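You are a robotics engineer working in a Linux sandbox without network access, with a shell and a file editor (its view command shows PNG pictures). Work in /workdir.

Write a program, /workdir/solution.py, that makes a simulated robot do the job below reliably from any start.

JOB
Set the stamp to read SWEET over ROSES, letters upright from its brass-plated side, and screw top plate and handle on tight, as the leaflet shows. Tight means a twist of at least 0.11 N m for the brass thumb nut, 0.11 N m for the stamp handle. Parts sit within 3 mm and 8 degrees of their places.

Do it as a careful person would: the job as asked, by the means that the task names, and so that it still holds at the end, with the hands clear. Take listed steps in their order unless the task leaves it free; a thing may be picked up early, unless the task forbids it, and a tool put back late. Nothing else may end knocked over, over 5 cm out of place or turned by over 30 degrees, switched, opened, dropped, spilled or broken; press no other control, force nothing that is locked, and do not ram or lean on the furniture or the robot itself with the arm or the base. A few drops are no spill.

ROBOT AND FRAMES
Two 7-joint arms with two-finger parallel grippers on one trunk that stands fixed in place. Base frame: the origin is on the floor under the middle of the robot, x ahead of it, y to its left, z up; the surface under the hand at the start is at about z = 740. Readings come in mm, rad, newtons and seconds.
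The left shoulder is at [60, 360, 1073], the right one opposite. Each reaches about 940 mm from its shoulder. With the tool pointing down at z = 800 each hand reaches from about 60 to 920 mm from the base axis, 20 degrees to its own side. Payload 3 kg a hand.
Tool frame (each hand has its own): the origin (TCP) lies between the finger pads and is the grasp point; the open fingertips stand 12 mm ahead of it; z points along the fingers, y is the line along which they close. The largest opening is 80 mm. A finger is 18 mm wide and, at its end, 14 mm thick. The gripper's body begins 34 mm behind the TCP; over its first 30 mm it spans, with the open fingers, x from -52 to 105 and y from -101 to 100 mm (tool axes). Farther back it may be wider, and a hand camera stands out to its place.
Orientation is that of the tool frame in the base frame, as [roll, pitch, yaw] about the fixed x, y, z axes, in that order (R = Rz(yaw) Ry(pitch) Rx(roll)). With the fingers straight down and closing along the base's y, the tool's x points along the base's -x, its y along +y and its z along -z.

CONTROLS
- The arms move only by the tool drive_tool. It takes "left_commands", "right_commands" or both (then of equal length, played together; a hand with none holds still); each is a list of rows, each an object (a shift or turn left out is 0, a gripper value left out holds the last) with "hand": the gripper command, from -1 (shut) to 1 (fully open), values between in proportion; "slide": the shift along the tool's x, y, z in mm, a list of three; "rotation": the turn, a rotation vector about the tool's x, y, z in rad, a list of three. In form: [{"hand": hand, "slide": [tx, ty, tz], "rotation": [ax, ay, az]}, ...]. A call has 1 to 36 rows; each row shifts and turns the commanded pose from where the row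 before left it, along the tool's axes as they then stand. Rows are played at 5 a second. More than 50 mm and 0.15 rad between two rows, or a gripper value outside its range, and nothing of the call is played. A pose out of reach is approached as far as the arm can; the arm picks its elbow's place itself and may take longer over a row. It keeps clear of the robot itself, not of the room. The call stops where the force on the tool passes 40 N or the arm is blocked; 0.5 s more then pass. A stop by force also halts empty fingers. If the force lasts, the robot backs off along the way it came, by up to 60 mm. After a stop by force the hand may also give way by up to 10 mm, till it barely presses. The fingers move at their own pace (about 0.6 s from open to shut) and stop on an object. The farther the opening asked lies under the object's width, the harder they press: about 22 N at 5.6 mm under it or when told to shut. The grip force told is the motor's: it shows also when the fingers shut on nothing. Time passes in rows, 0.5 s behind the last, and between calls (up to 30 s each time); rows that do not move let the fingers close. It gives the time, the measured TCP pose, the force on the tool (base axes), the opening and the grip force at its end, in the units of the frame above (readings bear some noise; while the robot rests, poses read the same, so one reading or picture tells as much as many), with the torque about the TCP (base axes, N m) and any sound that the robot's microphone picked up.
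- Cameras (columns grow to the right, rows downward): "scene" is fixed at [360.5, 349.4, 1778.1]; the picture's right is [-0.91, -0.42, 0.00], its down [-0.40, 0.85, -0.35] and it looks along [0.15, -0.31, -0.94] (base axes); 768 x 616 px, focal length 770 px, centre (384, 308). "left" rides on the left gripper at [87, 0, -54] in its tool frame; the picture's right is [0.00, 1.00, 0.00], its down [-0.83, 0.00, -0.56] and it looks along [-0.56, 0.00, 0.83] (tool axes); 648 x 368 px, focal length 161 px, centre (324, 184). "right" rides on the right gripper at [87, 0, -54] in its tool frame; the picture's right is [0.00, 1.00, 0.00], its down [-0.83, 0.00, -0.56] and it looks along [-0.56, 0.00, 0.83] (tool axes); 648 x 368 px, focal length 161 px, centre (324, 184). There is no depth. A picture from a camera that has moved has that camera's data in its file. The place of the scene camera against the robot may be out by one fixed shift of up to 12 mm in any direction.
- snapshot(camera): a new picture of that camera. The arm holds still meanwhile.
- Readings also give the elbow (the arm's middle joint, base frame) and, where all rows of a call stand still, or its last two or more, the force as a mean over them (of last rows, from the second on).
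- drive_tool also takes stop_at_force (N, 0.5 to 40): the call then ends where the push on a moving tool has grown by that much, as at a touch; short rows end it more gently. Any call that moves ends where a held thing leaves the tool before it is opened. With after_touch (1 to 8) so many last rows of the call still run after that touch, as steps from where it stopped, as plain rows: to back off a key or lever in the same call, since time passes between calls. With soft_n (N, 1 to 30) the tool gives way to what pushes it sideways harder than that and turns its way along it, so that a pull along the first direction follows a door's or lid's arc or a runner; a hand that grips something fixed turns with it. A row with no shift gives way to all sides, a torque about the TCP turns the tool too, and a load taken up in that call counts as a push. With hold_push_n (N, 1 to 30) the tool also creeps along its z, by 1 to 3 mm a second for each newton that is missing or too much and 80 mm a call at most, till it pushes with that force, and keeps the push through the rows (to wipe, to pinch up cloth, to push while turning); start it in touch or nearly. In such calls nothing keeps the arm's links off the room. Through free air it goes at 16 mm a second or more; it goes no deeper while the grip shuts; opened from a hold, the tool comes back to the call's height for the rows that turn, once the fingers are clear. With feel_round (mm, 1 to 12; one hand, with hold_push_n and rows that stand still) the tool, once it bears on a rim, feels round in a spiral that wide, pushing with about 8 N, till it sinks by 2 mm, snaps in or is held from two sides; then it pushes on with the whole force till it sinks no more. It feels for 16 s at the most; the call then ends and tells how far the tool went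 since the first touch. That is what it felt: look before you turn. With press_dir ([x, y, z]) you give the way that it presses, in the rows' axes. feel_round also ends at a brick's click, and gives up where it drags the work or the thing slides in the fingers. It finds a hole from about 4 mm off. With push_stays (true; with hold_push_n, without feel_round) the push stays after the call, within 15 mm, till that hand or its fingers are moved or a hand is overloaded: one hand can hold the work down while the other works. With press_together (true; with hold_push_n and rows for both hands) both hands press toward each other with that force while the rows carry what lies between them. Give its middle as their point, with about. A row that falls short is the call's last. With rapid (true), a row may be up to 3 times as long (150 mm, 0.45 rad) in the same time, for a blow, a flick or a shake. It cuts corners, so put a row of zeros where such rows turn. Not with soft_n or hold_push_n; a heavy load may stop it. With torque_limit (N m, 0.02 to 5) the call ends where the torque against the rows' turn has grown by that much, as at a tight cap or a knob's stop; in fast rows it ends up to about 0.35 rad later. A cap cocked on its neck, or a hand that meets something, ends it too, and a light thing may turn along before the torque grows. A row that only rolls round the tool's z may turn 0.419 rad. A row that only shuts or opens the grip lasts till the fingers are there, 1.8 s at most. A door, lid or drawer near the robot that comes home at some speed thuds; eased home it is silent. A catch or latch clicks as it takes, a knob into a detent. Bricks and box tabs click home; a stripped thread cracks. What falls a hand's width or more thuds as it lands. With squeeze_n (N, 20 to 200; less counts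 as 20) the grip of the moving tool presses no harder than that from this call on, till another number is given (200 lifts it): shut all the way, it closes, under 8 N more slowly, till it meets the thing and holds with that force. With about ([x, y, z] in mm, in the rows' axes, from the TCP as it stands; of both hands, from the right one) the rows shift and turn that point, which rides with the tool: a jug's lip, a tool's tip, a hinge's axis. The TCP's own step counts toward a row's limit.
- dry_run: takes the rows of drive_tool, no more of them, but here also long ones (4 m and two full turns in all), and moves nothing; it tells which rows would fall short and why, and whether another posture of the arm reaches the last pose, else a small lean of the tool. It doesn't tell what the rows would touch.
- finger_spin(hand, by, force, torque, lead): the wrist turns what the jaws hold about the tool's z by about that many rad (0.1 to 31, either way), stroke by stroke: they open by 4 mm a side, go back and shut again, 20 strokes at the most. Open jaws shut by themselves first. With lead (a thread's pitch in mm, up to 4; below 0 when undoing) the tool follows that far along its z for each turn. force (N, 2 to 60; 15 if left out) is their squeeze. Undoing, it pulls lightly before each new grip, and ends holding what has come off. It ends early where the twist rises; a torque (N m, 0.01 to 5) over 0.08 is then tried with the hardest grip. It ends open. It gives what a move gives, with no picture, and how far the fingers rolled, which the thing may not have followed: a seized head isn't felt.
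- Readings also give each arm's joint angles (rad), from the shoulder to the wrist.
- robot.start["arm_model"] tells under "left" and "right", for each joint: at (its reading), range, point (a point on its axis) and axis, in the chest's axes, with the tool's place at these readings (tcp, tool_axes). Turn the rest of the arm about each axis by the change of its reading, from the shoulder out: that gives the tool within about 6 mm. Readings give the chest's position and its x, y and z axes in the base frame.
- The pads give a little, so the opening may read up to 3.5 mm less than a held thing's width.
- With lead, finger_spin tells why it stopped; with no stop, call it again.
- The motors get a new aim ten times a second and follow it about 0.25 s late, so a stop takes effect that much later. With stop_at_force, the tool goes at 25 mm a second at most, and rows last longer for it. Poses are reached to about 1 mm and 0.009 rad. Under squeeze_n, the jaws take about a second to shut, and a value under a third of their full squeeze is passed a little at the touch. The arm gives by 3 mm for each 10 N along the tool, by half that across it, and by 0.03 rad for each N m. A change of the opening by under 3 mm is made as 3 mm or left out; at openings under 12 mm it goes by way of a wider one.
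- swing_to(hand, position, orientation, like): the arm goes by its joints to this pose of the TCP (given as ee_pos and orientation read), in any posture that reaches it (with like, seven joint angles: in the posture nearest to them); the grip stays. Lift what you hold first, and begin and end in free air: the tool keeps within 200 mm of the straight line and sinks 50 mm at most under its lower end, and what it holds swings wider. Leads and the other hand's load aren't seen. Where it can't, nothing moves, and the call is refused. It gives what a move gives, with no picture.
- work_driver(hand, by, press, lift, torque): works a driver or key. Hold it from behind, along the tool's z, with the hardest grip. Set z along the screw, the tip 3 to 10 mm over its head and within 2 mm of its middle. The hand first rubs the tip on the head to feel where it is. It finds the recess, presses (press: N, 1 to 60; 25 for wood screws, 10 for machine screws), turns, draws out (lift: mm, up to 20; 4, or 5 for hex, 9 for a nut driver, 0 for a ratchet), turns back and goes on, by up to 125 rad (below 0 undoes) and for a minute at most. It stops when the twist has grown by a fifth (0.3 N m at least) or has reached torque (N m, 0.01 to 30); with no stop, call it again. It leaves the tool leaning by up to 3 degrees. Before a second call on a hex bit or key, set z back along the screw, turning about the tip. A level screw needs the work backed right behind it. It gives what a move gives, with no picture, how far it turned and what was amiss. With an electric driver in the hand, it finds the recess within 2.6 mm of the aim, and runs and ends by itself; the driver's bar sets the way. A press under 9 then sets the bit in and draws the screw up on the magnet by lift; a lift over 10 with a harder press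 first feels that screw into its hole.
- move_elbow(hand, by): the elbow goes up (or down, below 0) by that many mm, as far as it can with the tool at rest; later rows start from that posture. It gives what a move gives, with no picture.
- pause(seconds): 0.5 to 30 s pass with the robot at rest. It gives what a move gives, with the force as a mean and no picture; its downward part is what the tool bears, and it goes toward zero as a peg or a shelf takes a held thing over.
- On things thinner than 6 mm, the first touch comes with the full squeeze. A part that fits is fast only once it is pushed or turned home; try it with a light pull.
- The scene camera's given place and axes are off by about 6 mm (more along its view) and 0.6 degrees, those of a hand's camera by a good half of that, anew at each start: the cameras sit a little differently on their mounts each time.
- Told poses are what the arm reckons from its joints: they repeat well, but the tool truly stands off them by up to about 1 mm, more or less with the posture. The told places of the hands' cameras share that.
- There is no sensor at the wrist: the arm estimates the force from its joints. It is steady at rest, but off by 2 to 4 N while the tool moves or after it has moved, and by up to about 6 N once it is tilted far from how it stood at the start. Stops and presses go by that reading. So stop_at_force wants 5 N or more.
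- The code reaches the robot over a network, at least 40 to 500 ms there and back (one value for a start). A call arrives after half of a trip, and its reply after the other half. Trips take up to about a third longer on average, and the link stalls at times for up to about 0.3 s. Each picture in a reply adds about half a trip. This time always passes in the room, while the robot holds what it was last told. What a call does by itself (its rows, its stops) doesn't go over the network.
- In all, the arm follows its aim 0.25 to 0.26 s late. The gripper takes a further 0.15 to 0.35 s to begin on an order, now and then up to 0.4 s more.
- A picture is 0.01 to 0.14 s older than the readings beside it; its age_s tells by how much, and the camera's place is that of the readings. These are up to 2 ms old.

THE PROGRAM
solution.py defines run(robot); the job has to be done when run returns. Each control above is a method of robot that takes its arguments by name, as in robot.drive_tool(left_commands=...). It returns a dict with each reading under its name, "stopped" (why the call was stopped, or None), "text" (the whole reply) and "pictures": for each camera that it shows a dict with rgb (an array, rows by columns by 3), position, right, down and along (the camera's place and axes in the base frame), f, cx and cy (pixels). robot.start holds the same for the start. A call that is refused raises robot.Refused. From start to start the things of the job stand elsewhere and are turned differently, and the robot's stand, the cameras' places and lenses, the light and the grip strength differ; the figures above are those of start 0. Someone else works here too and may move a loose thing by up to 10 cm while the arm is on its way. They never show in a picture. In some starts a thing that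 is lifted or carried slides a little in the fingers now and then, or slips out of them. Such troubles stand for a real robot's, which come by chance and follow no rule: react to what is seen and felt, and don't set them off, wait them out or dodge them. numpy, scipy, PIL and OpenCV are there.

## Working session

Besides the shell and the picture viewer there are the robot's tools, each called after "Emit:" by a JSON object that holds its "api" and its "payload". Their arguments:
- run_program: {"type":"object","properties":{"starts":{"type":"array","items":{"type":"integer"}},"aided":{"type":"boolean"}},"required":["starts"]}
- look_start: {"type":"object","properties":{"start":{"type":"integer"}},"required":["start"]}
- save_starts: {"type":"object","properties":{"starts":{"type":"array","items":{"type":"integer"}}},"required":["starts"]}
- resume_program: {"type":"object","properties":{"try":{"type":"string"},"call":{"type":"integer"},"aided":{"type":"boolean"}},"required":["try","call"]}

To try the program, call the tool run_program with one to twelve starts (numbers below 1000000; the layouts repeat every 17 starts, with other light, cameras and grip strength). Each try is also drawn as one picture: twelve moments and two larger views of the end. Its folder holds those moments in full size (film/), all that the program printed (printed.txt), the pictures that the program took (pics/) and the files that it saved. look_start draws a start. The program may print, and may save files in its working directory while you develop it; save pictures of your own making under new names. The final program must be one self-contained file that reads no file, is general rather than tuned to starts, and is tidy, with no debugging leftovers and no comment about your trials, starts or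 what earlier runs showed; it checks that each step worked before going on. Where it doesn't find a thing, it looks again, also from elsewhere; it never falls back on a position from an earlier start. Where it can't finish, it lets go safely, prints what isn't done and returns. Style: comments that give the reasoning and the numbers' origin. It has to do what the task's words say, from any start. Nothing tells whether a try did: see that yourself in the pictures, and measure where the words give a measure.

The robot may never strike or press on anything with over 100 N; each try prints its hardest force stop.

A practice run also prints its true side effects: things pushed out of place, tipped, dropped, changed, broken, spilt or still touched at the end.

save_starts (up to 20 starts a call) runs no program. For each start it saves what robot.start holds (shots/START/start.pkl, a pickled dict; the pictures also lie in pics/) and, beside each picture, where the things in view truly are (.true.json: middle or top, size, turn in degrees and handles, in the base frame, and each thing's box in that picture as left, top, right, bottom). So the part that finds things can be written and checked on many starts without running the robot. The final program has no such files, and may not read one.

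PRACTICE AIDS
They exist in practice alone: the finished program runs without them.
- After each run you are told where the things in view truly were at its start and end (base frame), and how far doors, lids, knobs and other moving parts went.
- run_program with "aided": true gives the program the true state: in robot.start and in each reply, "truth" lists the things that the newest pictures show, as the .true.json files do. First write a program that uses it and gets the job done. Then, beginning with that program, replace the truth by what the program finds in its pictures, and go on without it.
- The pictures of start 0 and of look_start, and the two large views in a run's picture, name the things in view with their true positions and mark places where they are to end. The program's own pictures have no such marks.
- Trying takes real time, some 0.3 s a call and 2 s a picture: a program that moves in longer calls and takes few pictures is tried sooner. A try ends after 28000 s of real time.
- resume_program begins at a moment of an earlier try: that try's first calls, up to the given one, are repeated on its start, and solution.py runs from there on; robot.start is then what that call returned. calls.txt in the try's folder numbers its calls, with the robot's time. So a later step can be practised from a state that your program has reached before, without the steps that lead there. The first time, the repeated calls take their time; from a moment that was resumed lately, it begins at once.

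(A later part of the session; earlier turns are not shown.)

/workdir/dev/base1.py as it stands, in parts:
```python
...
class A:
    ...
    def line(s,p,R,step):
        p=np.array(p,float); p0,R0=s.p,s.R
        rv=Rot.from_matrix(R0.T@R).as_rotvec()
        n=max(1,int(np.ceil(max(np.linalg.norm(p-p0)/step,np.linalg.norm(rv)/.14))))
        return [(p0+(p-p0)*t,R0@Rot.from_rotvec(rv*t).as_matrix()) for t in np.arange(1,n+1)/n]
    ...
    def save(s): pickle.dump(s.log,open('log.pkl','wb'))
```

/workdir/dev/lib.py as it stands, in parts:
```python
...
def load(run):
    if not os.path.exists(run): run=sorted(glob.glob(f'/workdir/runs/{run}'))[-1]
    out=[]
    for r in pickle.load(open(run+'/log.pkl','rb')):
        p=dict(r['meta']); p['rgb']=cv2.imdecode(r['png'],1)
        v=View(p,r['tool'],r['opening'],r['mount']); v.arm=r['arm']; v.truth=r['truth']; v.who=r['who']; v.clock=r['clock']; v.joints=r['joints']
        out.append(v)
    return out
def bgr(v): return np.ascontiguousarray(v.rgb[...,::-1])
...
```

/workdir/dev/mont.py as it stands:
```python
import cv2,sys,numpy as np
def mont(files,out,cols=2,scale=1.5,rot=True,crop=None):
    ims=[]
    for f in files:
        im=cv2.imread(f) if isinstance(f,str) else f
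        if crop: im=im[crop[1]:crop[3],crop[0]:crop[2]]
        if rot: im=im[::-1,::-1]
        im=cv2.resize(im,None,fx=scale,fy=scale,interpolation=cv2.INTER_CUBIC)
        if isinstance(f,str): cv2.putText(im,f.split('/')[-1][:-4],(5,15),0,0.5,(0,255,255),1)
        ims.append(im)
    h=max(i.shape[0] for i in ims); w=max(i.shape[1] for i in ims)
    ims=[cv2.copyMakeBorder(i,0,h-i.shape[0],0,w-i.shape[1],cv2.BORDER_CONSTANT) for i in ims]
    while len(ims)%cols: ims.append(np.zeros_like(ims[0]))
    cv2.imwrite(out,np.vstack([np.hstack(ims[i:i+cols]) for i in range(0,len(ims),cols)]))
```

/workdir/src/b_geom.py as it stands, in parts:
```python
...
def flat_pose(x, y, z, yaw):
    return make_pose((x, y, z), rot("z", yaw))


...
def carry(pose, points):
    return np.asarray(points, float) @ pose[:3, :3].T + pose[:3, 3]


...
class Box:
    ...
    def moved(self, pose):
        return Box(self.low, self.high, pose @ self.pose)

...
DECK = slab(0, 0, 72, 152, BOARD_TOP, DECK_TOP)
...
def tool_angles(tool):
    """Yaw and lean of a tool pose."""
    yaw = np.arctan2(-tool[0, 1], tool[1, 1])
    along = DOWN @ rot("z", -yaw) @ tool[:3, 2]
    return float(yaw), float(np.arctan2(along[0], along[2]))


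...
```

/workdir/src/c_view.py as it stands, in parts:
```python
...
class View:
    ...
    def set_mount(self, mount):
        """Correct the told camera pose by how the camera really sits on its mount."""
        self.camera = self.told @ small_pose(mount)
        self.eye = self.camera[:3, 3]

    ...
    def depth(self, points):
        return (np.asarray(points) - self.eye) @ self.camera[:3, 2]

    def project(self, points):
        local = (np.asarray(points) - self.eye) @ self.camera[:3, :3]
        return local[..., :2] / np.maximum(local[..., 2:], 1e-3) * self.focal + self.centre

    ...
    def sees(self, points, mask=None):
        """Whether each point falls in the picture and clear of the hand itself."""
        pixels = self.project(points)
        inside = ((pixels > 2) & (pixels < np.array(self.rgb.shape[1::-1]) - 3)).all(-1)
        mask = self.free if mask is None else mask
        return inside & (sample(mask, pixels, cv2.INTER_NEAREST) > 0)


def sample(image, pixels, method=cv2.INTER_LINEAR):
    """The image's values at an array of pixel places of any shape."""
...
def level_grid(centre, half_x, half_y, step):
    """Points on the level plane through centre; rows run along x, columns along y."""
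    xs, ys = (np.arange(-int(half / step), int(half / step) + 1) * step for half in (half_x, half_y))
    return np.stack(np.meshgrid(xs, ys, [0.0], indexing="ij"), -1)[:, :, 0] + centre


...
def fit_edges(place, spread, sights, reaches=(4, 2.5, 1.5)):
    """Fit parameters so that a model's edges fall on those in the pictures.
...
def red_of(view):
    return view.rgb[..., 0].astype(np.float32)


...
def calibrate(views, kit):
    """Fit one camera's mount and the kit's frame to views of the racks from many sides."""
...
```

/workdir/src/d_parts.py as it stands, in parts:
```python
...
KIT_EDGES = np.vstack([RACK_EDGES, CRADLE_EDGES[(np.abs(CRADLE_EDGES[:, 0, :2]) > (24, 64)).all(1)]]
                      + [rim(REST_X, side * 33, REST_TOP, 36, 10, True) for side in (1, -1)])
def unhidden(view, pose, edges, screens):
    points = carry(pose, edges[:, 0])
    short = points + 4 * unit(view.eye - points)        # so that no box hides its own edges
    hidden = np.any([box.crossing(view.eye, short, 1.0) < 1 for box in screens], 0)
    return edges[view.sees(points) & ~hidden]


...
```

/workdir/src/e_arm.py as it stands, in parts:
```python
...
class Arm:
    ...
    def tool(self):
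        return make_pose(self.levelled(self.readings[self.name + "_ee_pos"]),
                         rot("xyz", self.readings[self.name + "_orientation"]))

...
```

View /workdir/viz/a.png

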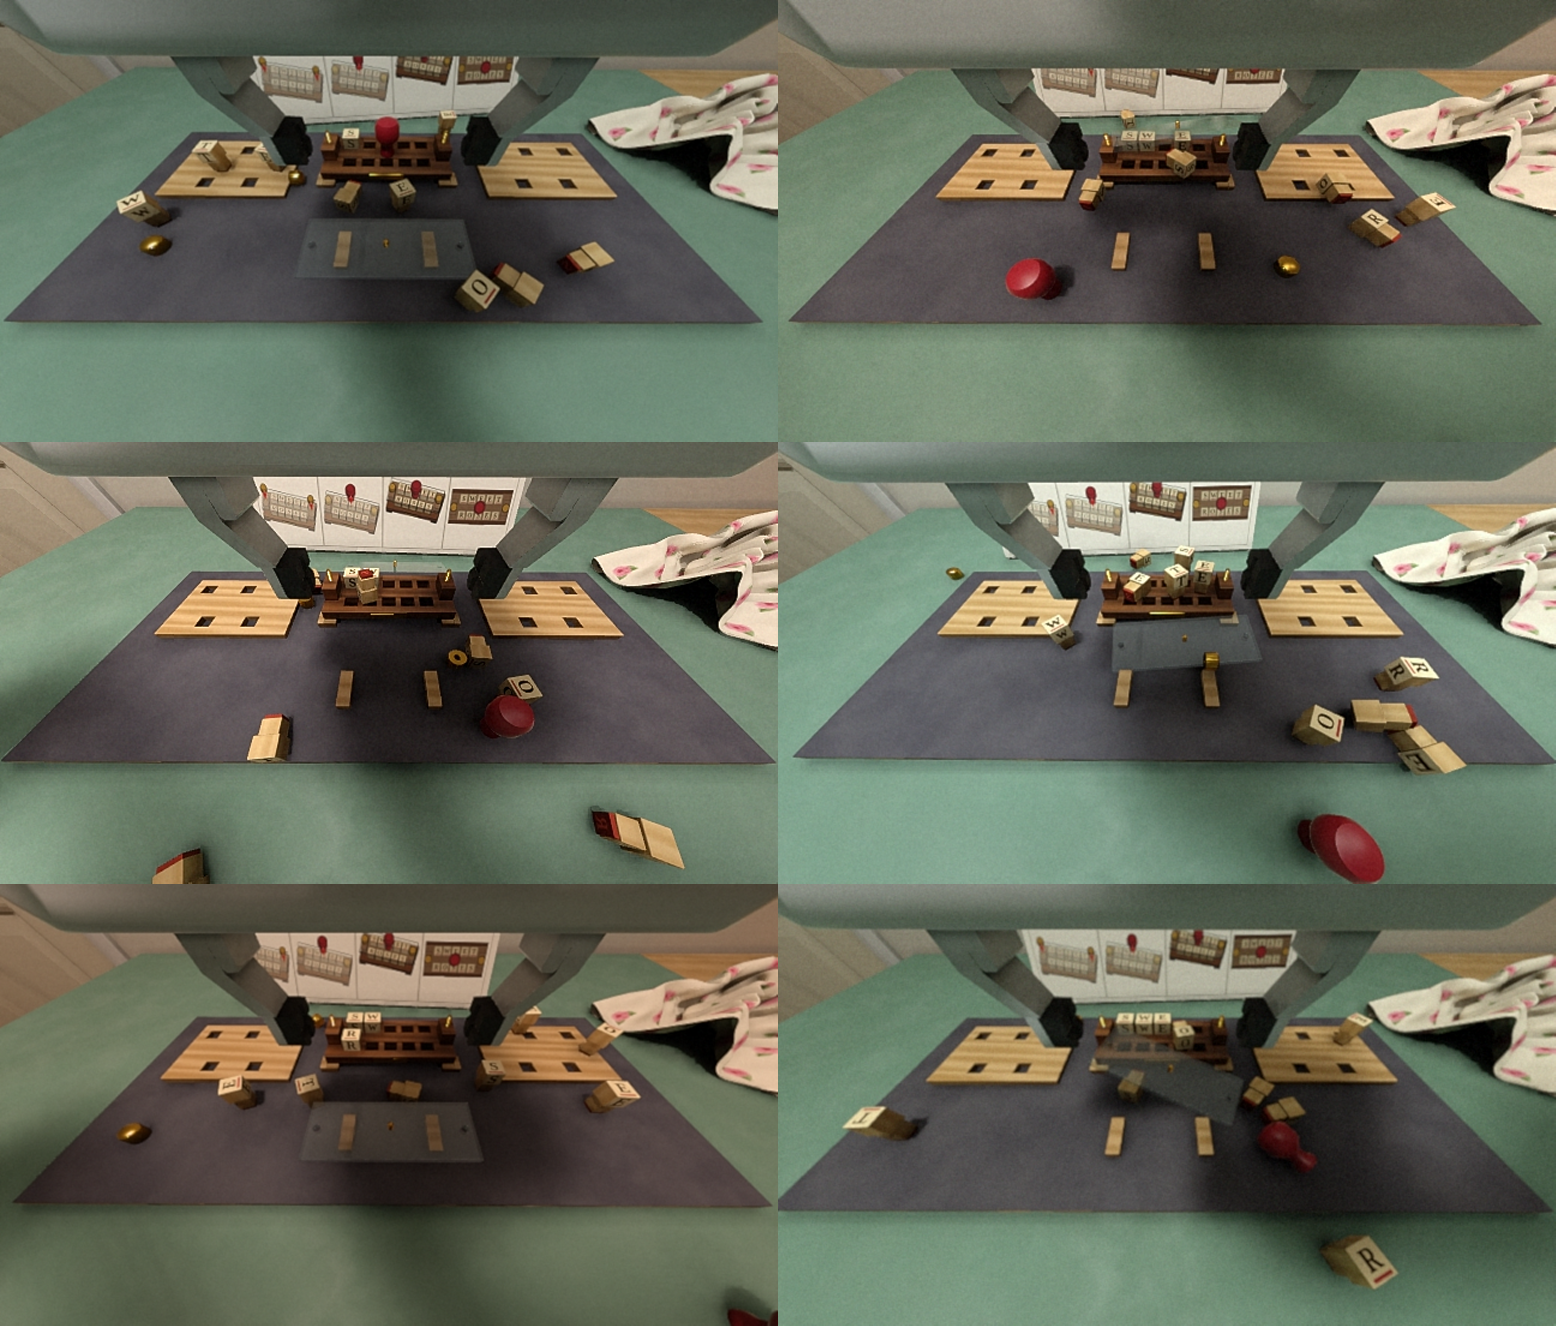

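```bash
cd /workdir && sed -n 1,75p runs/019_start6/trace.txt | cut -c1-190
```

```text
[  9   23.2]     gap left -1.2
[ 35   71.2]     gap right 0.6
[ 56   98.0] survey [772.92 140.32 740.  ] ['block~1.6[545 301]', 'thumb[684 317]', 'thumb[621 422]', 'T[730 504]', 'E[723 412]', 'S[662 244]', 'W[682 376]', 'handl~1.6[666  25]', 'E[840  56
[ 56   98.0] ==  letter 1 of SWEET S
[ 56   98.0]   plan seat S [592. -89. 765.] tilt 0.0 left cost 1.2 [-3.02  0.  ] > [-0.  0.] [790. 184.] 37.0
[ 60  118.3]   recog #22 ('S', 0.92, array([-1.59, -1.91,  0.  ])) dz 0.16 T:block [0.59 1.48 0.  ] tilt 0
[ 65  126.7]   picked w 18.2 miss [ 0.83 -0.12  0.36]
[ 68  133.6]   holder #23 [773.67 138.39] -2.1 [ 1.5  -0.72] -0.6 dz -0.80
[ 68  133.6]   face aim 0.76 tool-frame shift [-2.4  0.3 -0. ] T:block [-6.47  1.77  0.36] tilt 2
[ 73  141.0]     peck [-1.2  0. ] -> [-1.22 -0.02 15.34] True [0.5, 0.9, 3.6]
[ 79  148.3]     peck [0.45 0.  ] -> [ 1.08 -0.82 15.14] True [-0.6, -0.3, 1.5]
[ 85  155.7]     peck [-0.15  1.2 ] -> [ 0.18  1.08 10.54] False [-0.7, 1.1, 4.4]
[ 93  167.3]     gap left 3.9
[ 93  167.3] !!! MISHAP in verify letter 1 of SWEET is not seated
[ 93  167.3] skip letter 1 of SWEET is not seated
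[ 95  170.4] ==  letter 2 of SWEET W
[ 95  170.4]   plan seat W [682. 376. 765.] tilt 0.0 left cost 1.3 [0.77 0.  ] > [-0.  0.] [792. 160.] 37.0
[ 99  174.9]   recog #24 ('W', 0.94, array([4.1 , 0.85, 0.  ])) dz -0.80 T:block [-3.81 -1.4   0.  ] tilt 0
[ 99  174.9]   plan seat W [686. 376. 765.] tilt 0.0 left cost 1.3 [0.79 0.  ] > [-0.  0.] [792. 160.] 37.0
[103  178.7]   recog #25 ('W', 0.96, array([-0.57, -0.14,  0.  ])) dz -0.80 T:block [-3.25 -1.26  0.  ] tilt 0
[106  185.2]   picked w 18.2 miss [-0.08  0.29 -0.7 ]
[109  188.8]   holder #26 [773.73 139.3 ] -2.5 [ 0.84 -0.12] 2.2 dz -0.80
[109  188.8]   face aim 0.82 tool-frame shift [-1.8 -0.   0. ] T:block [-5.28  1.38 -0.  ] tilt 0
[114  197.1]     peck [-0.9  0. ] -> [-0.5  -0.27 11.5 ] True [-0.4, -1.3, 2.3]
[118  202.7]     peck [0. 0.] -> [ 0.4   0.03 11.4 ] True [-0.2, -0.4, 2.8]
[124  210.0]     peck [0.   0.15] -> [ 0.2   0.43 11.4 ] True [-3.9, -0.9, 5.8]
[130  217.5]     peck [ 0.15 -0.3 ] -> [-0.   -0.07 11.6 ] True [-0.4, 0.2, 2.9]
[133  222.2]     peck [ 0.45 -0.45] -> [ 0.3  -0.17 11.6 ] True [0.7, -2.1, 1.1]
[139  230.5]     peck [-0.3   0.45] -> [-0.   -0.27 11.5 ] True [-2.6, 0.0, 2.2]
[142  234.9]     peck [-0.3   0.45] -> [-0.    0.53 11.4 ] True [-1.4, -1.0, -0.5]
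[148  242.4]     peck [ 0.6 -0.3] -> [ 1.4  -0.27 11.5 ] True [-1.6, -0.3, 1.8]
[154  249.6]     peck [ 0.75 -0.15] -> [ 0.9  -0.37 11.5 ] True [-1.0, -1.0, 2.7]
[157  254.0]     peck [0.75 0.15] -> [ 1.1  -0.57 11.7 ] True [-1.0, -1.6, 0.9]
[163  261.6]     peck [0.75 0.15] -> [ 0.9  -0.07 11.5 ] True [-1.2, 0.8, 2.7]
[167  266.7]     peck [ 0.3 -0.6] -> [ 0.3  -1.07 15.3 ] True [-1.2, -0.7, 2.5]
[173  273.7]     peck [0.75 0.45] -> [ 1.    0.03 11.4 ] True [-0.5, -0.2, 1.9]
[176  278.0]     peck [0.75 0.6 ] -> [ 1.2   0.23 11.4 ] True [-0.3, -2.2, 2.1]
[182  285.4]     peck [0.6 0.6] -> [ 0.7   0.53 11.5 ] True [0.4, -1.6, 3.2]
[188  293.4]     peck [0.6 0.6] -> [ 0.4   0.63 11.4 ] True [-0.3, -1.6, 2.3]
[191  297.9]     peck [0.75 0.45] -> [ 1.    0.73 11.8 ] True [-0.1, -1.3, 3.0]
[195  303.6]     peck [ 0.45 -0.15] -> [ 0.7  -0.17 11.5 ] True [0.4, 0.2, 0.6]
[198  308.0]     peck [0.6  0.45] -> [ 0.5   0.43 11.5 ] True [-1.5, 1.0, 2.0]
[204  315.8]     peck [ 0.45 -0.45] -> [ 0.7  -0.27 11.3 ] True [0.3, 0.5, 2.5]
[205  316.9] !!! MISHAP in insert the block did not enter
[205  316.9] skip the block did not enter
[209  324.5]     touch in put_down [ 0.05 -0.36  7.1 ] [0.4, -1.3, 2.6]
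[213  330.1]   plan seat E [723. 412. 765.] tilt 0.0 left cost 1.3 [-0.49  0.  ] > [-0.  0.] [792. 139.] 37.0
[217  335.5]   recog #27 ('E', 0.91, array([ 4.46, -1.88,  0.  ])) dz -0.80 T:block [-4.08  1.07  0.  ] tilt 0
[217  335.5]   plan seat E [727. 410. 765.] tilt 0.0 left cost 1.3 [-0.52  0.  ] > [-0.  0.] [792. 139.] 37.0
[221  339.7]   recog #28 ('E', 0.95, array([0.05, 0.08, 0.  ])) dz -0.80 T:block [-4.14  0.98  0.  ] tilt 0
[224  346.0]   picked w 18.2 miss [0.3 0.2 0.4]
[226  350.2]   dropped at row 3 of 7
[226  350.2]   plan seat E [840.  56. 765.] tilt 0.0 left cost 3.9 [-0.11 -0.24] > [-1.57 -0.24] [792. 119.] 37.0
[227  352.8]      * drive_tool left None ['ELBOW [334.1, 183.0, 1078.1]'] [839.9, 57.4, 841.4] 46.4
[228  354.6]      * drive_tool left None ['ELBOW [332.0, 179.0, 1077.0]'] [838.5, 55.9, 836.0] 46.4
[229  354.6]   recog #29 ('E', 0.91, array([ 3.09, -2.58,  0.  ])) dz -0.80 T:block [-4.43  2.21  0.  ] tilt 0
[229  354.6]   plan SHIFT E [ 840. -130.  765.] tilt 0.0 right cost 1.1 [ 0.52 -0.24] > [ 3.14 -0.24] [461. 140.] 37.0
[230  357.4]      * drive_tool left None ['ELBOW [331.1, 178.1, 1079.9]'] [838.2, 56.0, 840.4] 46.4
[234  366.9]   recog #30 ('E', 0.95, array([0.67, 0.04, 0.  ])) dz -0.05 T:block [-0.63 -0.43  0.  ] tilt 0
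[239  375.4]   picked w 18.2 miss [ 0.33  0.16 -0.33]
[243  386.0]     touch in put_down [-0.03 -0.3   7.4 ] [0.4, 1.4, 0.4]
[245  389.0]   plan seat E [460. 140. 756.] tilt 0.0 left cost 1.6 [0. 0.] > [-1.57  0.  ] [792. 117.] 37.0
[250  400.0]   recog #31 ('E', 0.93, array([ 4.4, -1.5,  0. ])) dz 0.00 T:block [-4.67  1.86  0.  ] tilt 0
[250  400.0]   plan seat E [465. 138. 756.] tilt 0.0 left cost 1.6 [-0.  0.] > [-1.57  0.  ] [792. 117.] 37.0
[254  404.0]   recog #32 ('E', 0.92, array([ 0. , -0.2,  0. ])) dz 0.00 T:block [-4.67  2.06  0.  ] tilt 0
[258  411.3]   picked w 18.2 miss [ 0.13 -0.26  0.2 ]
[260  416.2]   dropped at row 8 of 12
[260  416.2]   plan seat T [730. 504. 756.] tilt 0.0 left cost 1.6 [-1.51  0.  ] > [-1.57  0.  ] [792.  95.] 37.0
[263  420.3]   recog #33 ('T', 0.93, array([ 2.59, -3.51,  0.  ])) dz -0.80 T:block [-2.24  2.39  0.  ] tilt 0
[263  420.3]   plan seat T [732. 501. 756.] tilt 0.0 left cost 1.6 [-1.51  0.  ] > [-1.57  0.  ] [792.  95.] 37.0
[267  424.4]   recog #34 ('T', 0.93, array([0.4, 0. , 0. ])) dz -0.80 T:block [-2.63  2.39  0.  ] tilt 0
[271  432.0]   picked w 18.2 miss [ 0.31  0.04 -0.8 ]
[273  436.8]   dropped at row 4 of 11
[273  436.8]   plan SHIFT R [837. -11. 765.] tilt 0.0 right cost 1.4 [-3.05  0.52] > [0.52 0.52] [ 463. -159.] 37.0
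[275  447.2]      * drive_tool right None ['ELBOW [378.1, -287.9, 1095.9]'] [833.2, -10.8, 842.2] 46.4
```

```bash
cd /workdir && export OMP_NUM_THREADS=1; grep survey runs/019_start6/trace.txt | sed 's/.*\] \[array/[array/'; cat > /tmp/v.py <<'EOF'
exec(open('dev/lib.py').read())
V=load('019_start6'); J=pickle.load(open('runs/019_start6/jobs.pkl','rb')); j=J[min(J)]; kit=j['kit']
print(j['mounts'][0]*[1,1,1,1e3,1e3,1e3],j['zeros'])
for i,v in enumerate(V[:35]):
    if v.arm!='left' or i<2: continue
    v.set_mount(j['mounts'][0])
    x,sh=fit_edges(lambda x: kit@flat_pose(*x),(6,6,4,0.03),lambda p:[(v,red_of(v),4.0,unhidden(v,p,KIT_EDGES,[DECK.moved(kit)]))],(8,5,3,2,1.5))
    print(i,v.who[-2],v.tool[:3,3],np.array(tool_angles(v.tool)),np.array(v.joints),x*[1,1,1,1e3],round(sh,2))
m,k,sh=calibrate(V[2:12],kit); print(m*[1,1,1,1e3,1e3,1e3],k[:3,3],sh)
m,k,sh=calibrate(V[12:22],kit); print(m*[1,1,1,1e3,1e3,1e3],k[:3,3],sh)
mont([bgr(V[i]) for i in (2,5,8,9,10,11,23,24)],'viz/a.png',cols=2,scale=1)
EOF
python3 /tmp/v.py
```

```text
[array([ 3.05,  2.3 , -4.99]), array([-1.25,  2.33,  0.62])]
[array([ 2.96,  1.89, -4.8 ]), array([-1.3 ,  2.48,  0.44])]
[ 3.05  2.3  -4.99 -0.13 -4.07  3.04] [np.float64(-1.2000000000000455), np.float64(0.6000000000000227)]
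2 survey [568.7 428.3 899.7] [-0.   -0.01] [-0.84  0.22  0.69  2.35 -0.24  0.62  0.03] [-0.32  1.68  1.05  5.45] 0.85
3 survey [571.1 228.1 899.6] [-0.  0.] [-0.53  0.29  0.77  2.29 -0.32  0.67  0.48] [-0.77  1.01  0.51  6.01] 0.85
4 survey [711.5 228.8 899.8] [-0.01  0.  ] [-0.35  0.65  0.63  1.73 -0.48  0.92  0.48] [-1.06  0.73 -0.23  3.96] 0.89
5 survey [821.8 229.8 899.8] [-0.    0.01] [-0.14  1.01  0.53  1.06 -0.48  1.19  0.36] [-1.24  0.63 -0.3   1.94] 1.0
6 survey [818.5 431.2 899.8] [0.01 0.  ] [-0.42  0.95  0.53  1.16 -0.46  1.15  0.11] [-1.24  0.23  0.    2.48] 0.99
7 survey [709.4 426.1 899.1] [ 0.   -0.01] [-0.65  0.61  0.62  1.8  -0.45  0.87  0.18] [-0.82  0.67 -0.08  4.48] 0.83
8 survey [759.3 327.5 849.9] [1.35 0.01] [-0.23  0.77  0.33  1.56 -0.29  0.87  1.56] [-0.79  0.32  0.61  4.93] 1.0
9 survey [730.6 326.2 851.1] [0.   0.39] [-0.31  0.98  0.56  1.21 -0.41  1.47  0.25] [-0.55  0.2  -0.24  3.32] 0.84
10 survey [770.5 326.4 849.5] [ 0.  -0.4] [-0.38  0.74  0.42  1.8  -0.79  0.34  0.6 ] [-0.77  1.42 -0.08  3.09] 0.89
11 survey [760.5 326.8 849.7] [-1.45 -0.  ] [-0.6   0.96  0.84  1.52 -0.8   1.02 -0.99] [-1.14  0.15 -1.27  2.32] 0.85
22 g [592.5 -88.2 835.4] [-3.02 -0.  ] [-1.92 -0.88  2.5   1.57  0.63  0.91 -2.67] [ 0.11 -2.25 -0.2  10.25] 0.68
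23 g [788.9 183.9 842.3] [-0. -0.] [-2.28 -1.26  2.07  1.21  1.07  1.25 -0.19] [ 0.73 -1.94  4.25  0.1 ] 0.94
24 g [682.8 375.6 835.4] [0.77 0.  ] [-2.15 -1.14  1.94  1.84  1.22  1.13  0.08] [ 0.29 -0.64  4.88  0.56] 0.99
25 g [686.  376.  835.7] [0.79 0.  ] [-2.16 -1.14  1.94  1.83  1.22  1.14  0.1 ] [ 0.05 -0.69  4.72  0.42] 0.99
26 g [791.4 159.7 842.6] [-0. -0.] [-2.29 -1.28  2.08  1.15  1.07  1.26 -0.14] [ 0.8  -1.03  3.48 -0.31] 0.98
27 g [722.8 412.9 835.3] [-0.49  0.  ] [-2.35 -1.1   2.05  1.67  1.09  1.1  -1.14] [ 1.06 -0.91  2.58 -1.9 ] 0.77
28 g [727.2 410.4 835.9] [-0.53  0.  ] [-2.36 -1.1   2.06  1.65  1.09  1.1  -1.17] [ 1.25 -0.83  2.78 -1.63] 0.79
29 g [838.5  55.9 837.2] [-0.11 -0.24] [-2.33 -1.44  2.07  0.81  1.13  1.07 -0.02] [ 0.72 -1.33  3.3  -2.78] 0.95
31 g [460.5 140.1 826.6] [ 0.01 -0.  ] [-1.22 -0.98  1.83  2.42  1.32  0.98 -0.33] [ 1.62 -6.61  3.53 10.61] 0.37
32 g [464.1 137.7 826.3] [ 0.   -0.01] [-1.23 -0.98  1.84  2.41  1.32  0.96 -0.34] [ 2.23 -1.02  3.73  5.73] 0.22
33 g [729.  504.4 826.3] [-1.5   0.01] [-2.55 -1.13  2.08  1.58  1.07  1.1  -2.25] [ 0.74 -0.7   2.8  -0.36] 1.0
34 g [732.8 499.9 827.2] [-1.52 -0.  ] [-2.56 -1.13  2.09  1.57  1.08  1.11 -2.26] [ 0.62 -0.53  2.87 -2.58] 1.0
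[ 3.05  2.3  -4.99 -0.13 -4.07  3.04] [771.81 140.96 740.  ] 0.9340996168582375
[-1.25  2.33  0.62  0.48 -2.22 -0.34] [772.92 140.32 740.  ] 0.930609097918273
```

```bash
cd /workdir && export OMP_NUM_THREADS=1; cat > /tmp/v.py <<'EOF'
import pickle,glob,numpy as np
np.set_printoptions(suppress=True,precision=2,linewidth=200)
for f in sorted(glob.glob('runs/01[689]*/log.pkl')):
    L=pickle.load(open(f,'rb')); out=f.split('/')[1]+' '
    for a in ('left','right'):
        Q=np.array([r['joints'] for r in L[2:] if r['arm']==a])
        if not len(Q): continue
        fl=(Q[:,1]<-0.05)&(abs(Q[:,0])>1.2); fo=(Q[:,1]>0.05)&(abs(Q[:,0])>1.6); neg=(Q[:,1]<0)
        out+=f" | {a} n {len(Q)} flipped {fl.sum()} back {fo.sum()} neg {neg.sum()} j1 {Q[:,0].min():.1f}..{Q[:,0].max():.1f} j5 {Q[:,4].min():.1f}..{Q[:,4].max():.1f} j6min {Q[:,5].min():.1f}"
    print(out)
s=pickle.load(open('shots/0/start.pkl','rb')); print(np.array(s['arm_model']['left']['range']),np.array(s['arm_model']['right']['range']))
EOF
python3 /tmp/v.py
```

```text
016_start0  | left n 71 flipped 46 back 0 neg 51 j1 -2.4..0.5 j5 -0.9..1.6 j6min 0.1 | right n 69 flipped 27 back 1 neg 31 j1 -2.3..0.6 j5 -1.1..1.3 j6min 0.2
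016_start1  | left n 57 flipped 13 back 0 neg 15 j1 -2.6..0.3 j5 -1.0..1.2 j6min 0.1 | right n 26 flipped 0 back 0 neg 2 j1 -0.4..0.9 j5 -0.9..0.3 j6min 0.2
016_start2  | left n 65 flipped 30 back 0 neg 30 j1 -2.4..0.5 j5 -0.9..1.4 j6min 0.3 | right n 87 flipped 20 back 0 neg 20 j1 -2.5..1.1 j5 -0.7..1.2 j6min 0.2
016_start3  | left n 76 flipped 18 back 4 neg 20 j1 -2.4..0.4 j5 -1.2..1.0 j6min 0.1 | right n 79 flipped 50 back 0 neg 56 j1 -2.6..0.6 j5 -0.8..1.9 j6min 0.2
016_start4  | left n 68 flipped 20 back 0 neg 24 j1 -2.3..0.5 j5 -1.2..1.0 j6min 0.2 | right n 63 flipped 36 back 1 neg 41 j1 -2.4..0.3 j5 -0.9..1.6 j6min 0.1
016_start5  | left n 30 flipped 0 back 0 neg 1 j1 -0.7..0.4 j5 -1.2..0.0 j6min 0.1 | right n 31 flipped 11 back 0 neg 12 j1 -2.1..0.5 j5 -0.5..1.1 j6min 0.1
018_start10  | left n 24 flipped 0 back 0 neg 1 j1 -0.7..0.7 j5 -1.0..0.0 j6min 0.2 | right n 40 flipped 0 back 0 neg 1 j1 -0.5..0.7 j5 -0.7..0.4 j6min 0.1
018_start11  | left n 25 flipped 0 back 0 neg 0 j1 -0.5..0.7 j5 -0.6..0.1 j6min 0.2 | right n 34 flipped 0 back 0 neg 0 j1 -0.3..0.5 j5 -0.6..0.3 j6min 0.2
018_start12  | left n 59 flipped 12 back 0 neg 14 j1 -2.3..0.6 j5 -1.1..1.3 j6min 0.1 | right n 28 flipped 16 back 0 neg 18 j1 -2.1..0.7 j5 -1.0..1.2 j6min 0.2
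018_start13  | left n 81 flipped 46 back 0 neg 52 j1 -2.5..0.3 j5 -0.7..1.8 j6min 0.1 | right n 69 flipped 18 back 0 neg 22 j1 -2.3..0.6 j5 -1.0..0.9 j6min 0.2
018_start14  | left n 63 flipped 45 back 0 neg 51 j1 -2.2..0.3 j5 -0.8..1.5 j6min 0.1 | right n 66 flipped 40 back 1 neg 45 j1 -2.5..0.5 j5 -1.1..1.5 j6min 0.1
018_start15  | left n 60 flipped 40 back 0 neg 40 j1 -2.6..0.3 j5 -0.8..1.4 j6min 0.3
018_start16  | left n 103 flipped 65 back 0 neg 66 j1 -2.5..0.2 j5 -1.0..1.6 j6min 0.2 | right n 65 flipped 45 back 0 neg 45 j1 -2.3..0.6 j5 -0.8..1.3 j6min 0.3
018_start6  | left n 60 flipped 50 back 0 neg 50 j1 -2.7..-0.2 j5 -0.8..1.5 j6min 0.4
018_start8  | left n 66 flipped 0 back 0 neg 0 j1 -1.2..0.4 j5 -1.1..0.1 j6min 0.2 | right n 73 flipped 31 back 0 neg 31 j1 -2.5..0.7 j5 -0.9..1.5 j6min 0.2
018_start9  | left n 29 flipped 0 back 0 neg 0 j1 -0.9..0.9 j5 -0.7..0.0 j6min 0.2 | right n 34 flipped 0 back 0 neg 0 j1 -0.2..0.8 j5 -0.7..0.1 j6min 0.2
019_start0  | left n 39 flipped 19 back 0 neg 22 j1 -2.1..0.5 j5 -0.8..1.6 j6min 0.1 | right n 32 flipped 10 back 0 neg 12 j1 -2.5..0.5 j5 -0.9..1.0 j6min 0.2
019_start15  | left n 44 flipped 21 back 0 neg 22 j1 -2.5..0.3 j5 -0.9..1.5 j6min 0.3 | right n 23 flipped 0 back 0 neg 0 j1 -0.2..0.6 j5 -0.6..0.2 j6min 0.3
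019_start2  | left n 30 flipped 0 back 0 neg 0 j1 -0.2..0.8 j5 -0.7..0.1 j6min 0.3 | right n 37 flipped 0 back 0 neg 0 j1 -0.2..1.4 j5 -0.7..0.9 j6min 0.2
019_start3  | left n 41 flipped 20 back 0 neg 22 j1 -2.2..0.4 j5 -0.7..1.5 j6min 0.1 | right n 32 flipped 13 back 0 neg 15 j1 -2.2..0.6 j5 -1.0..1.0 j6min 0.2
019_start4  | left n 32 flipped 4 back 0 neg 6 j1 -2.0..0.5 j5 -0.9..1.0 j6min 0.2 | right n 39 flipped 0 back 0 neg 2 j1 -0.4..0.4 j5 -0.8..0.1 j6min 0.1
019_start6  | left n 68 flipped 34 back 0 neg 34 j1 -2.6..0.4 j5 -1.0..1.4 j6min 0.3 | right n 25 flipped 12 back 0 neg 13 j1 -2.4..0.8 j5 -1.2..1.5 j6min 0.4
[[-2.86  2.86]
 [-1.73  1.73]
 [-2.86  2.86]
 [ 0.1   3.04]
 [-2.86  2.86]
 [-0.58  3.12]
 [-3.65  2.08]] [[-2.86  2.86]
 [-1.73  1.73]
 [-2.86  2.86]
 [ 0.1   3.04]
 [-2.86  2.86]
 [-0.58  3.12]
 [-3.65  2.08]]
```

```bash
cd /workdir && export OMP_NUM_THREADS=1; cat > /tmp/v.py <<'EOF'
exec(open('dev/lib.py').read())
R=[]
for f in sorted(glob.glob('runs/01[89]*/log.pkl')):
    run=f.split('/')[1]; J=pickle.load(open(f'runs/{run}/jobs.pkl','rb'))
    if not J: continue
    V=load(run); L=pickle.load(open(f,'rb'))
    for v,r in zip(V,L):
        if 'confirm' not in v.who and 'aim' not in v.who: continue
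        j=J[max(k for k in J if k<=r['call'])]; kit=j['kit']
        fl=abs(v.joints[0])>1.3
        row=[int(run.split('start')[1]),'aim' in v.who,fl]
        for lim in (999,270):
            def S(p):
                E=unhidden(v,p,KIT_EDGES,[DECK.moved(kit)]); return [(v,red_of(v),4.0,E[np.linalg.norm(carry(p,E[:,0])-v.eye,axis=1)<lim])]
            x,sh=fit_edges(lambda x: kit@flat_pose(*x),(3,3,1.5,0.015),S,(5,3,2,1.5))
            row+=[-x[2],sh*len(S(kit)[0][3])]
        R.append(row)
R=np.array(R,float); np.save('/tmp/R.npy',R)
for aim in (0,1):
  for fl in (0,1):
    for lo,hi in ((0,15),(15,40),(40,80),(80,999)):
        m=(R[:,1]==aim)&(R[:,2]==fl)&(R[:,6]>=lo)&(R[:,6]<hi)
        if m.sum(): print('aim',aim,'flipped',fl,'near edges',lo,hi,'n',m.sum(),'all: mean %.2f sd %.2f'%(R[m,3].mean(),R[m,3].std()),'near: mean %.2f sd %.2f max %.2f'%(R[m,5].mean(),R[m,5].std(),abs(R[m,5]).max()))
EOF
python3 /tmp/v.py
```

```text
Traceback (most recent call last):
  File "/tmp/v.py", line 9, in <module>
    j=J[max(k for k in J if k<=r['call'])]; kit=j['kit']
        ~~~^^^^^^^^^^^^^^^^^^^^^^^^^^^^^^
ValueError: max() iterable argument is empty
```

View /workdir/start0/pics/000_scene.png

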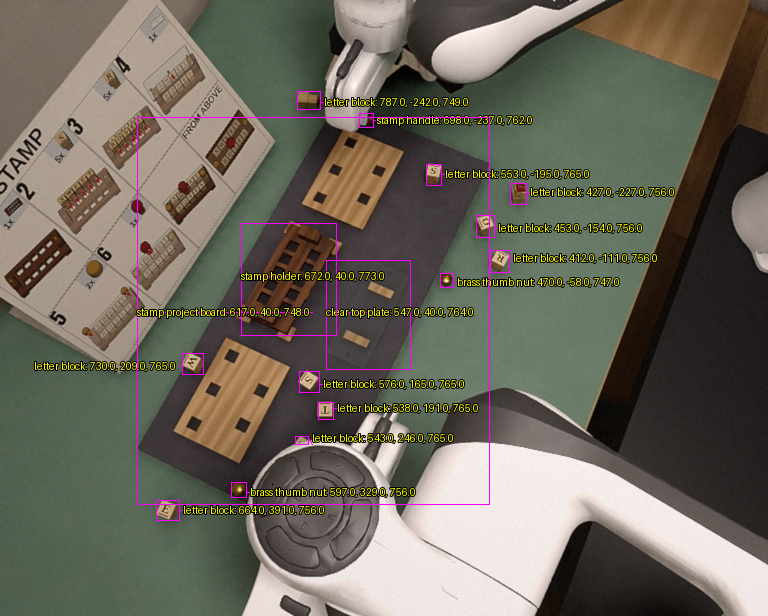

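```bash
cd /workdir && export OMP_NUM_THREADS=1; sed -i "s/j=J\[max(k for k in J if k<=r\['call'\])\]/j=J[min(J,key=lambda k:abs(k-r['call']))]/" /tmp/v.py; python3 /tmp/v.py; python3 - <<'EOF'
import json,numpy as np
c=json.load(open('/workdir/start0/pics/000_scene.json')); 
for u,v in ((718,85),(590,420)):
    d=np.array(c['along'])+np.array(c['right'])*(u-c['cx'])/c['f']+np.array(c['down'])*(v-c['cy'])/c['f']; p=np.array(c['position']); print(p+d*(740-p[2])/d[2])
EOF
```

```text
aim 0 flipped 0 near edges 0 15 n 38 all: mean -0.10 sd 0.70 near: mean 0.03 sd 0.18 max 1.09
aim 0 flipped 0 near edges 15 40 n 9 all: mean -0.34 sd 0.52 near: mean -0.27 sd 0.47 max 1.09
aim 0 flipped 0 near edges 40 80 n 30 all: mean -0.21 sd 0.84 near: mean -0.21 sd 0.95 max 3.03
aim 0 flipped 0 near edges 80 999 n 99 all: mean -0.02 sd 0.53 near: mean -0.08 sd 0.41 max 1.56
aim 0 flipped 1 near edges 0 15 n 14 all: mean -0.51 sd 1.68 near: mean -0.08 sd 0.60 max 1.67
aim 0 flipped 1 near edges 15 40 n 9 all: mean -0.42 sd 0.90 near: mean -0.15 sd 0.39 max 0.85
aim 0 flipped 1 near edges 40 80 n 14 all: mean 0.09 sd 0.41 near: mean -0.07 sd 0.44 max 1.29
aim 0 flipped 1 near edges 80 999 n 49 all: mean -1.65 sd 1.75 near: mean -1.62 sd 1.72 max 4.70
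aim 1 flipped 0 near edges 40 80 n 23 all: mean 0.07 sd 0.39 near: mean 0.28 sd 0.37 max 0.99
aim 1 flipped 0 near edges 80 999 n 61 all: mean -0.03 sd 0.37 near: mean 0.00 sd 0.39 max 1.23
aim 1 flipped 1 near edges 40 80 n 2 all: mean 0.22 sd 0.03 near: mean 0.52 sd 0.25 max 0.76
aim 1 flipped 1 near edges 80 999 n 16 all: mean -0.37 sd 1.36 near: mean -0.33 sd 1.31 max 4.06
[ 198.76667272 -571.22300076  740.        ]
[199.23917755  31.35689758 740.        ]
```

```bash
cd /workdir && export OMP_NUM_THREADS=1; cat > /tmp/v.py <<'EOF'
exec(open('dev/lib.py').read())
V=load('019_start2'); J=pickle.load(open('runs/019_start2/jobs.pkl','rb')); kit=J[max(J)]['kit']
g=carry(kit,level_grid((0,0,0),700,1100,3)); tot=np.zeros(g.shape); w=np.zeros(g.shape[:2])
for v in V[:22]:
    k=v.sees(g)*(v.depth(g)>20)/np.linalg.norm(g-v.eye,axis=-1)**4; tot+=k[...,None]*sample(v.rgb,v.project(g)); w+=k
im=(tot/np.maximum(w,1e-30)[...,None]).astype(np.uint8)[::-1,::-1,::-1].copy()
for y in range(-1000,1001,200):
    c=int(im.shape[1]/2-y/3); cv2.putText(im,str(y),(c-15,12),0,0.4,(0,255,255),1); cv2.line(im,(c,15),(c,25),(0,255,255))
for x in range(-600,601,200):
    c=int(im.shape[0]/2-x/3); cv2.putText(im,str(x),(2,c),0,0.4,(0,255,255),1)
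cv2.imwrite('viz/a.png',im)
EOF
python3 /tmp/v.py
```

```text
(no output)
```

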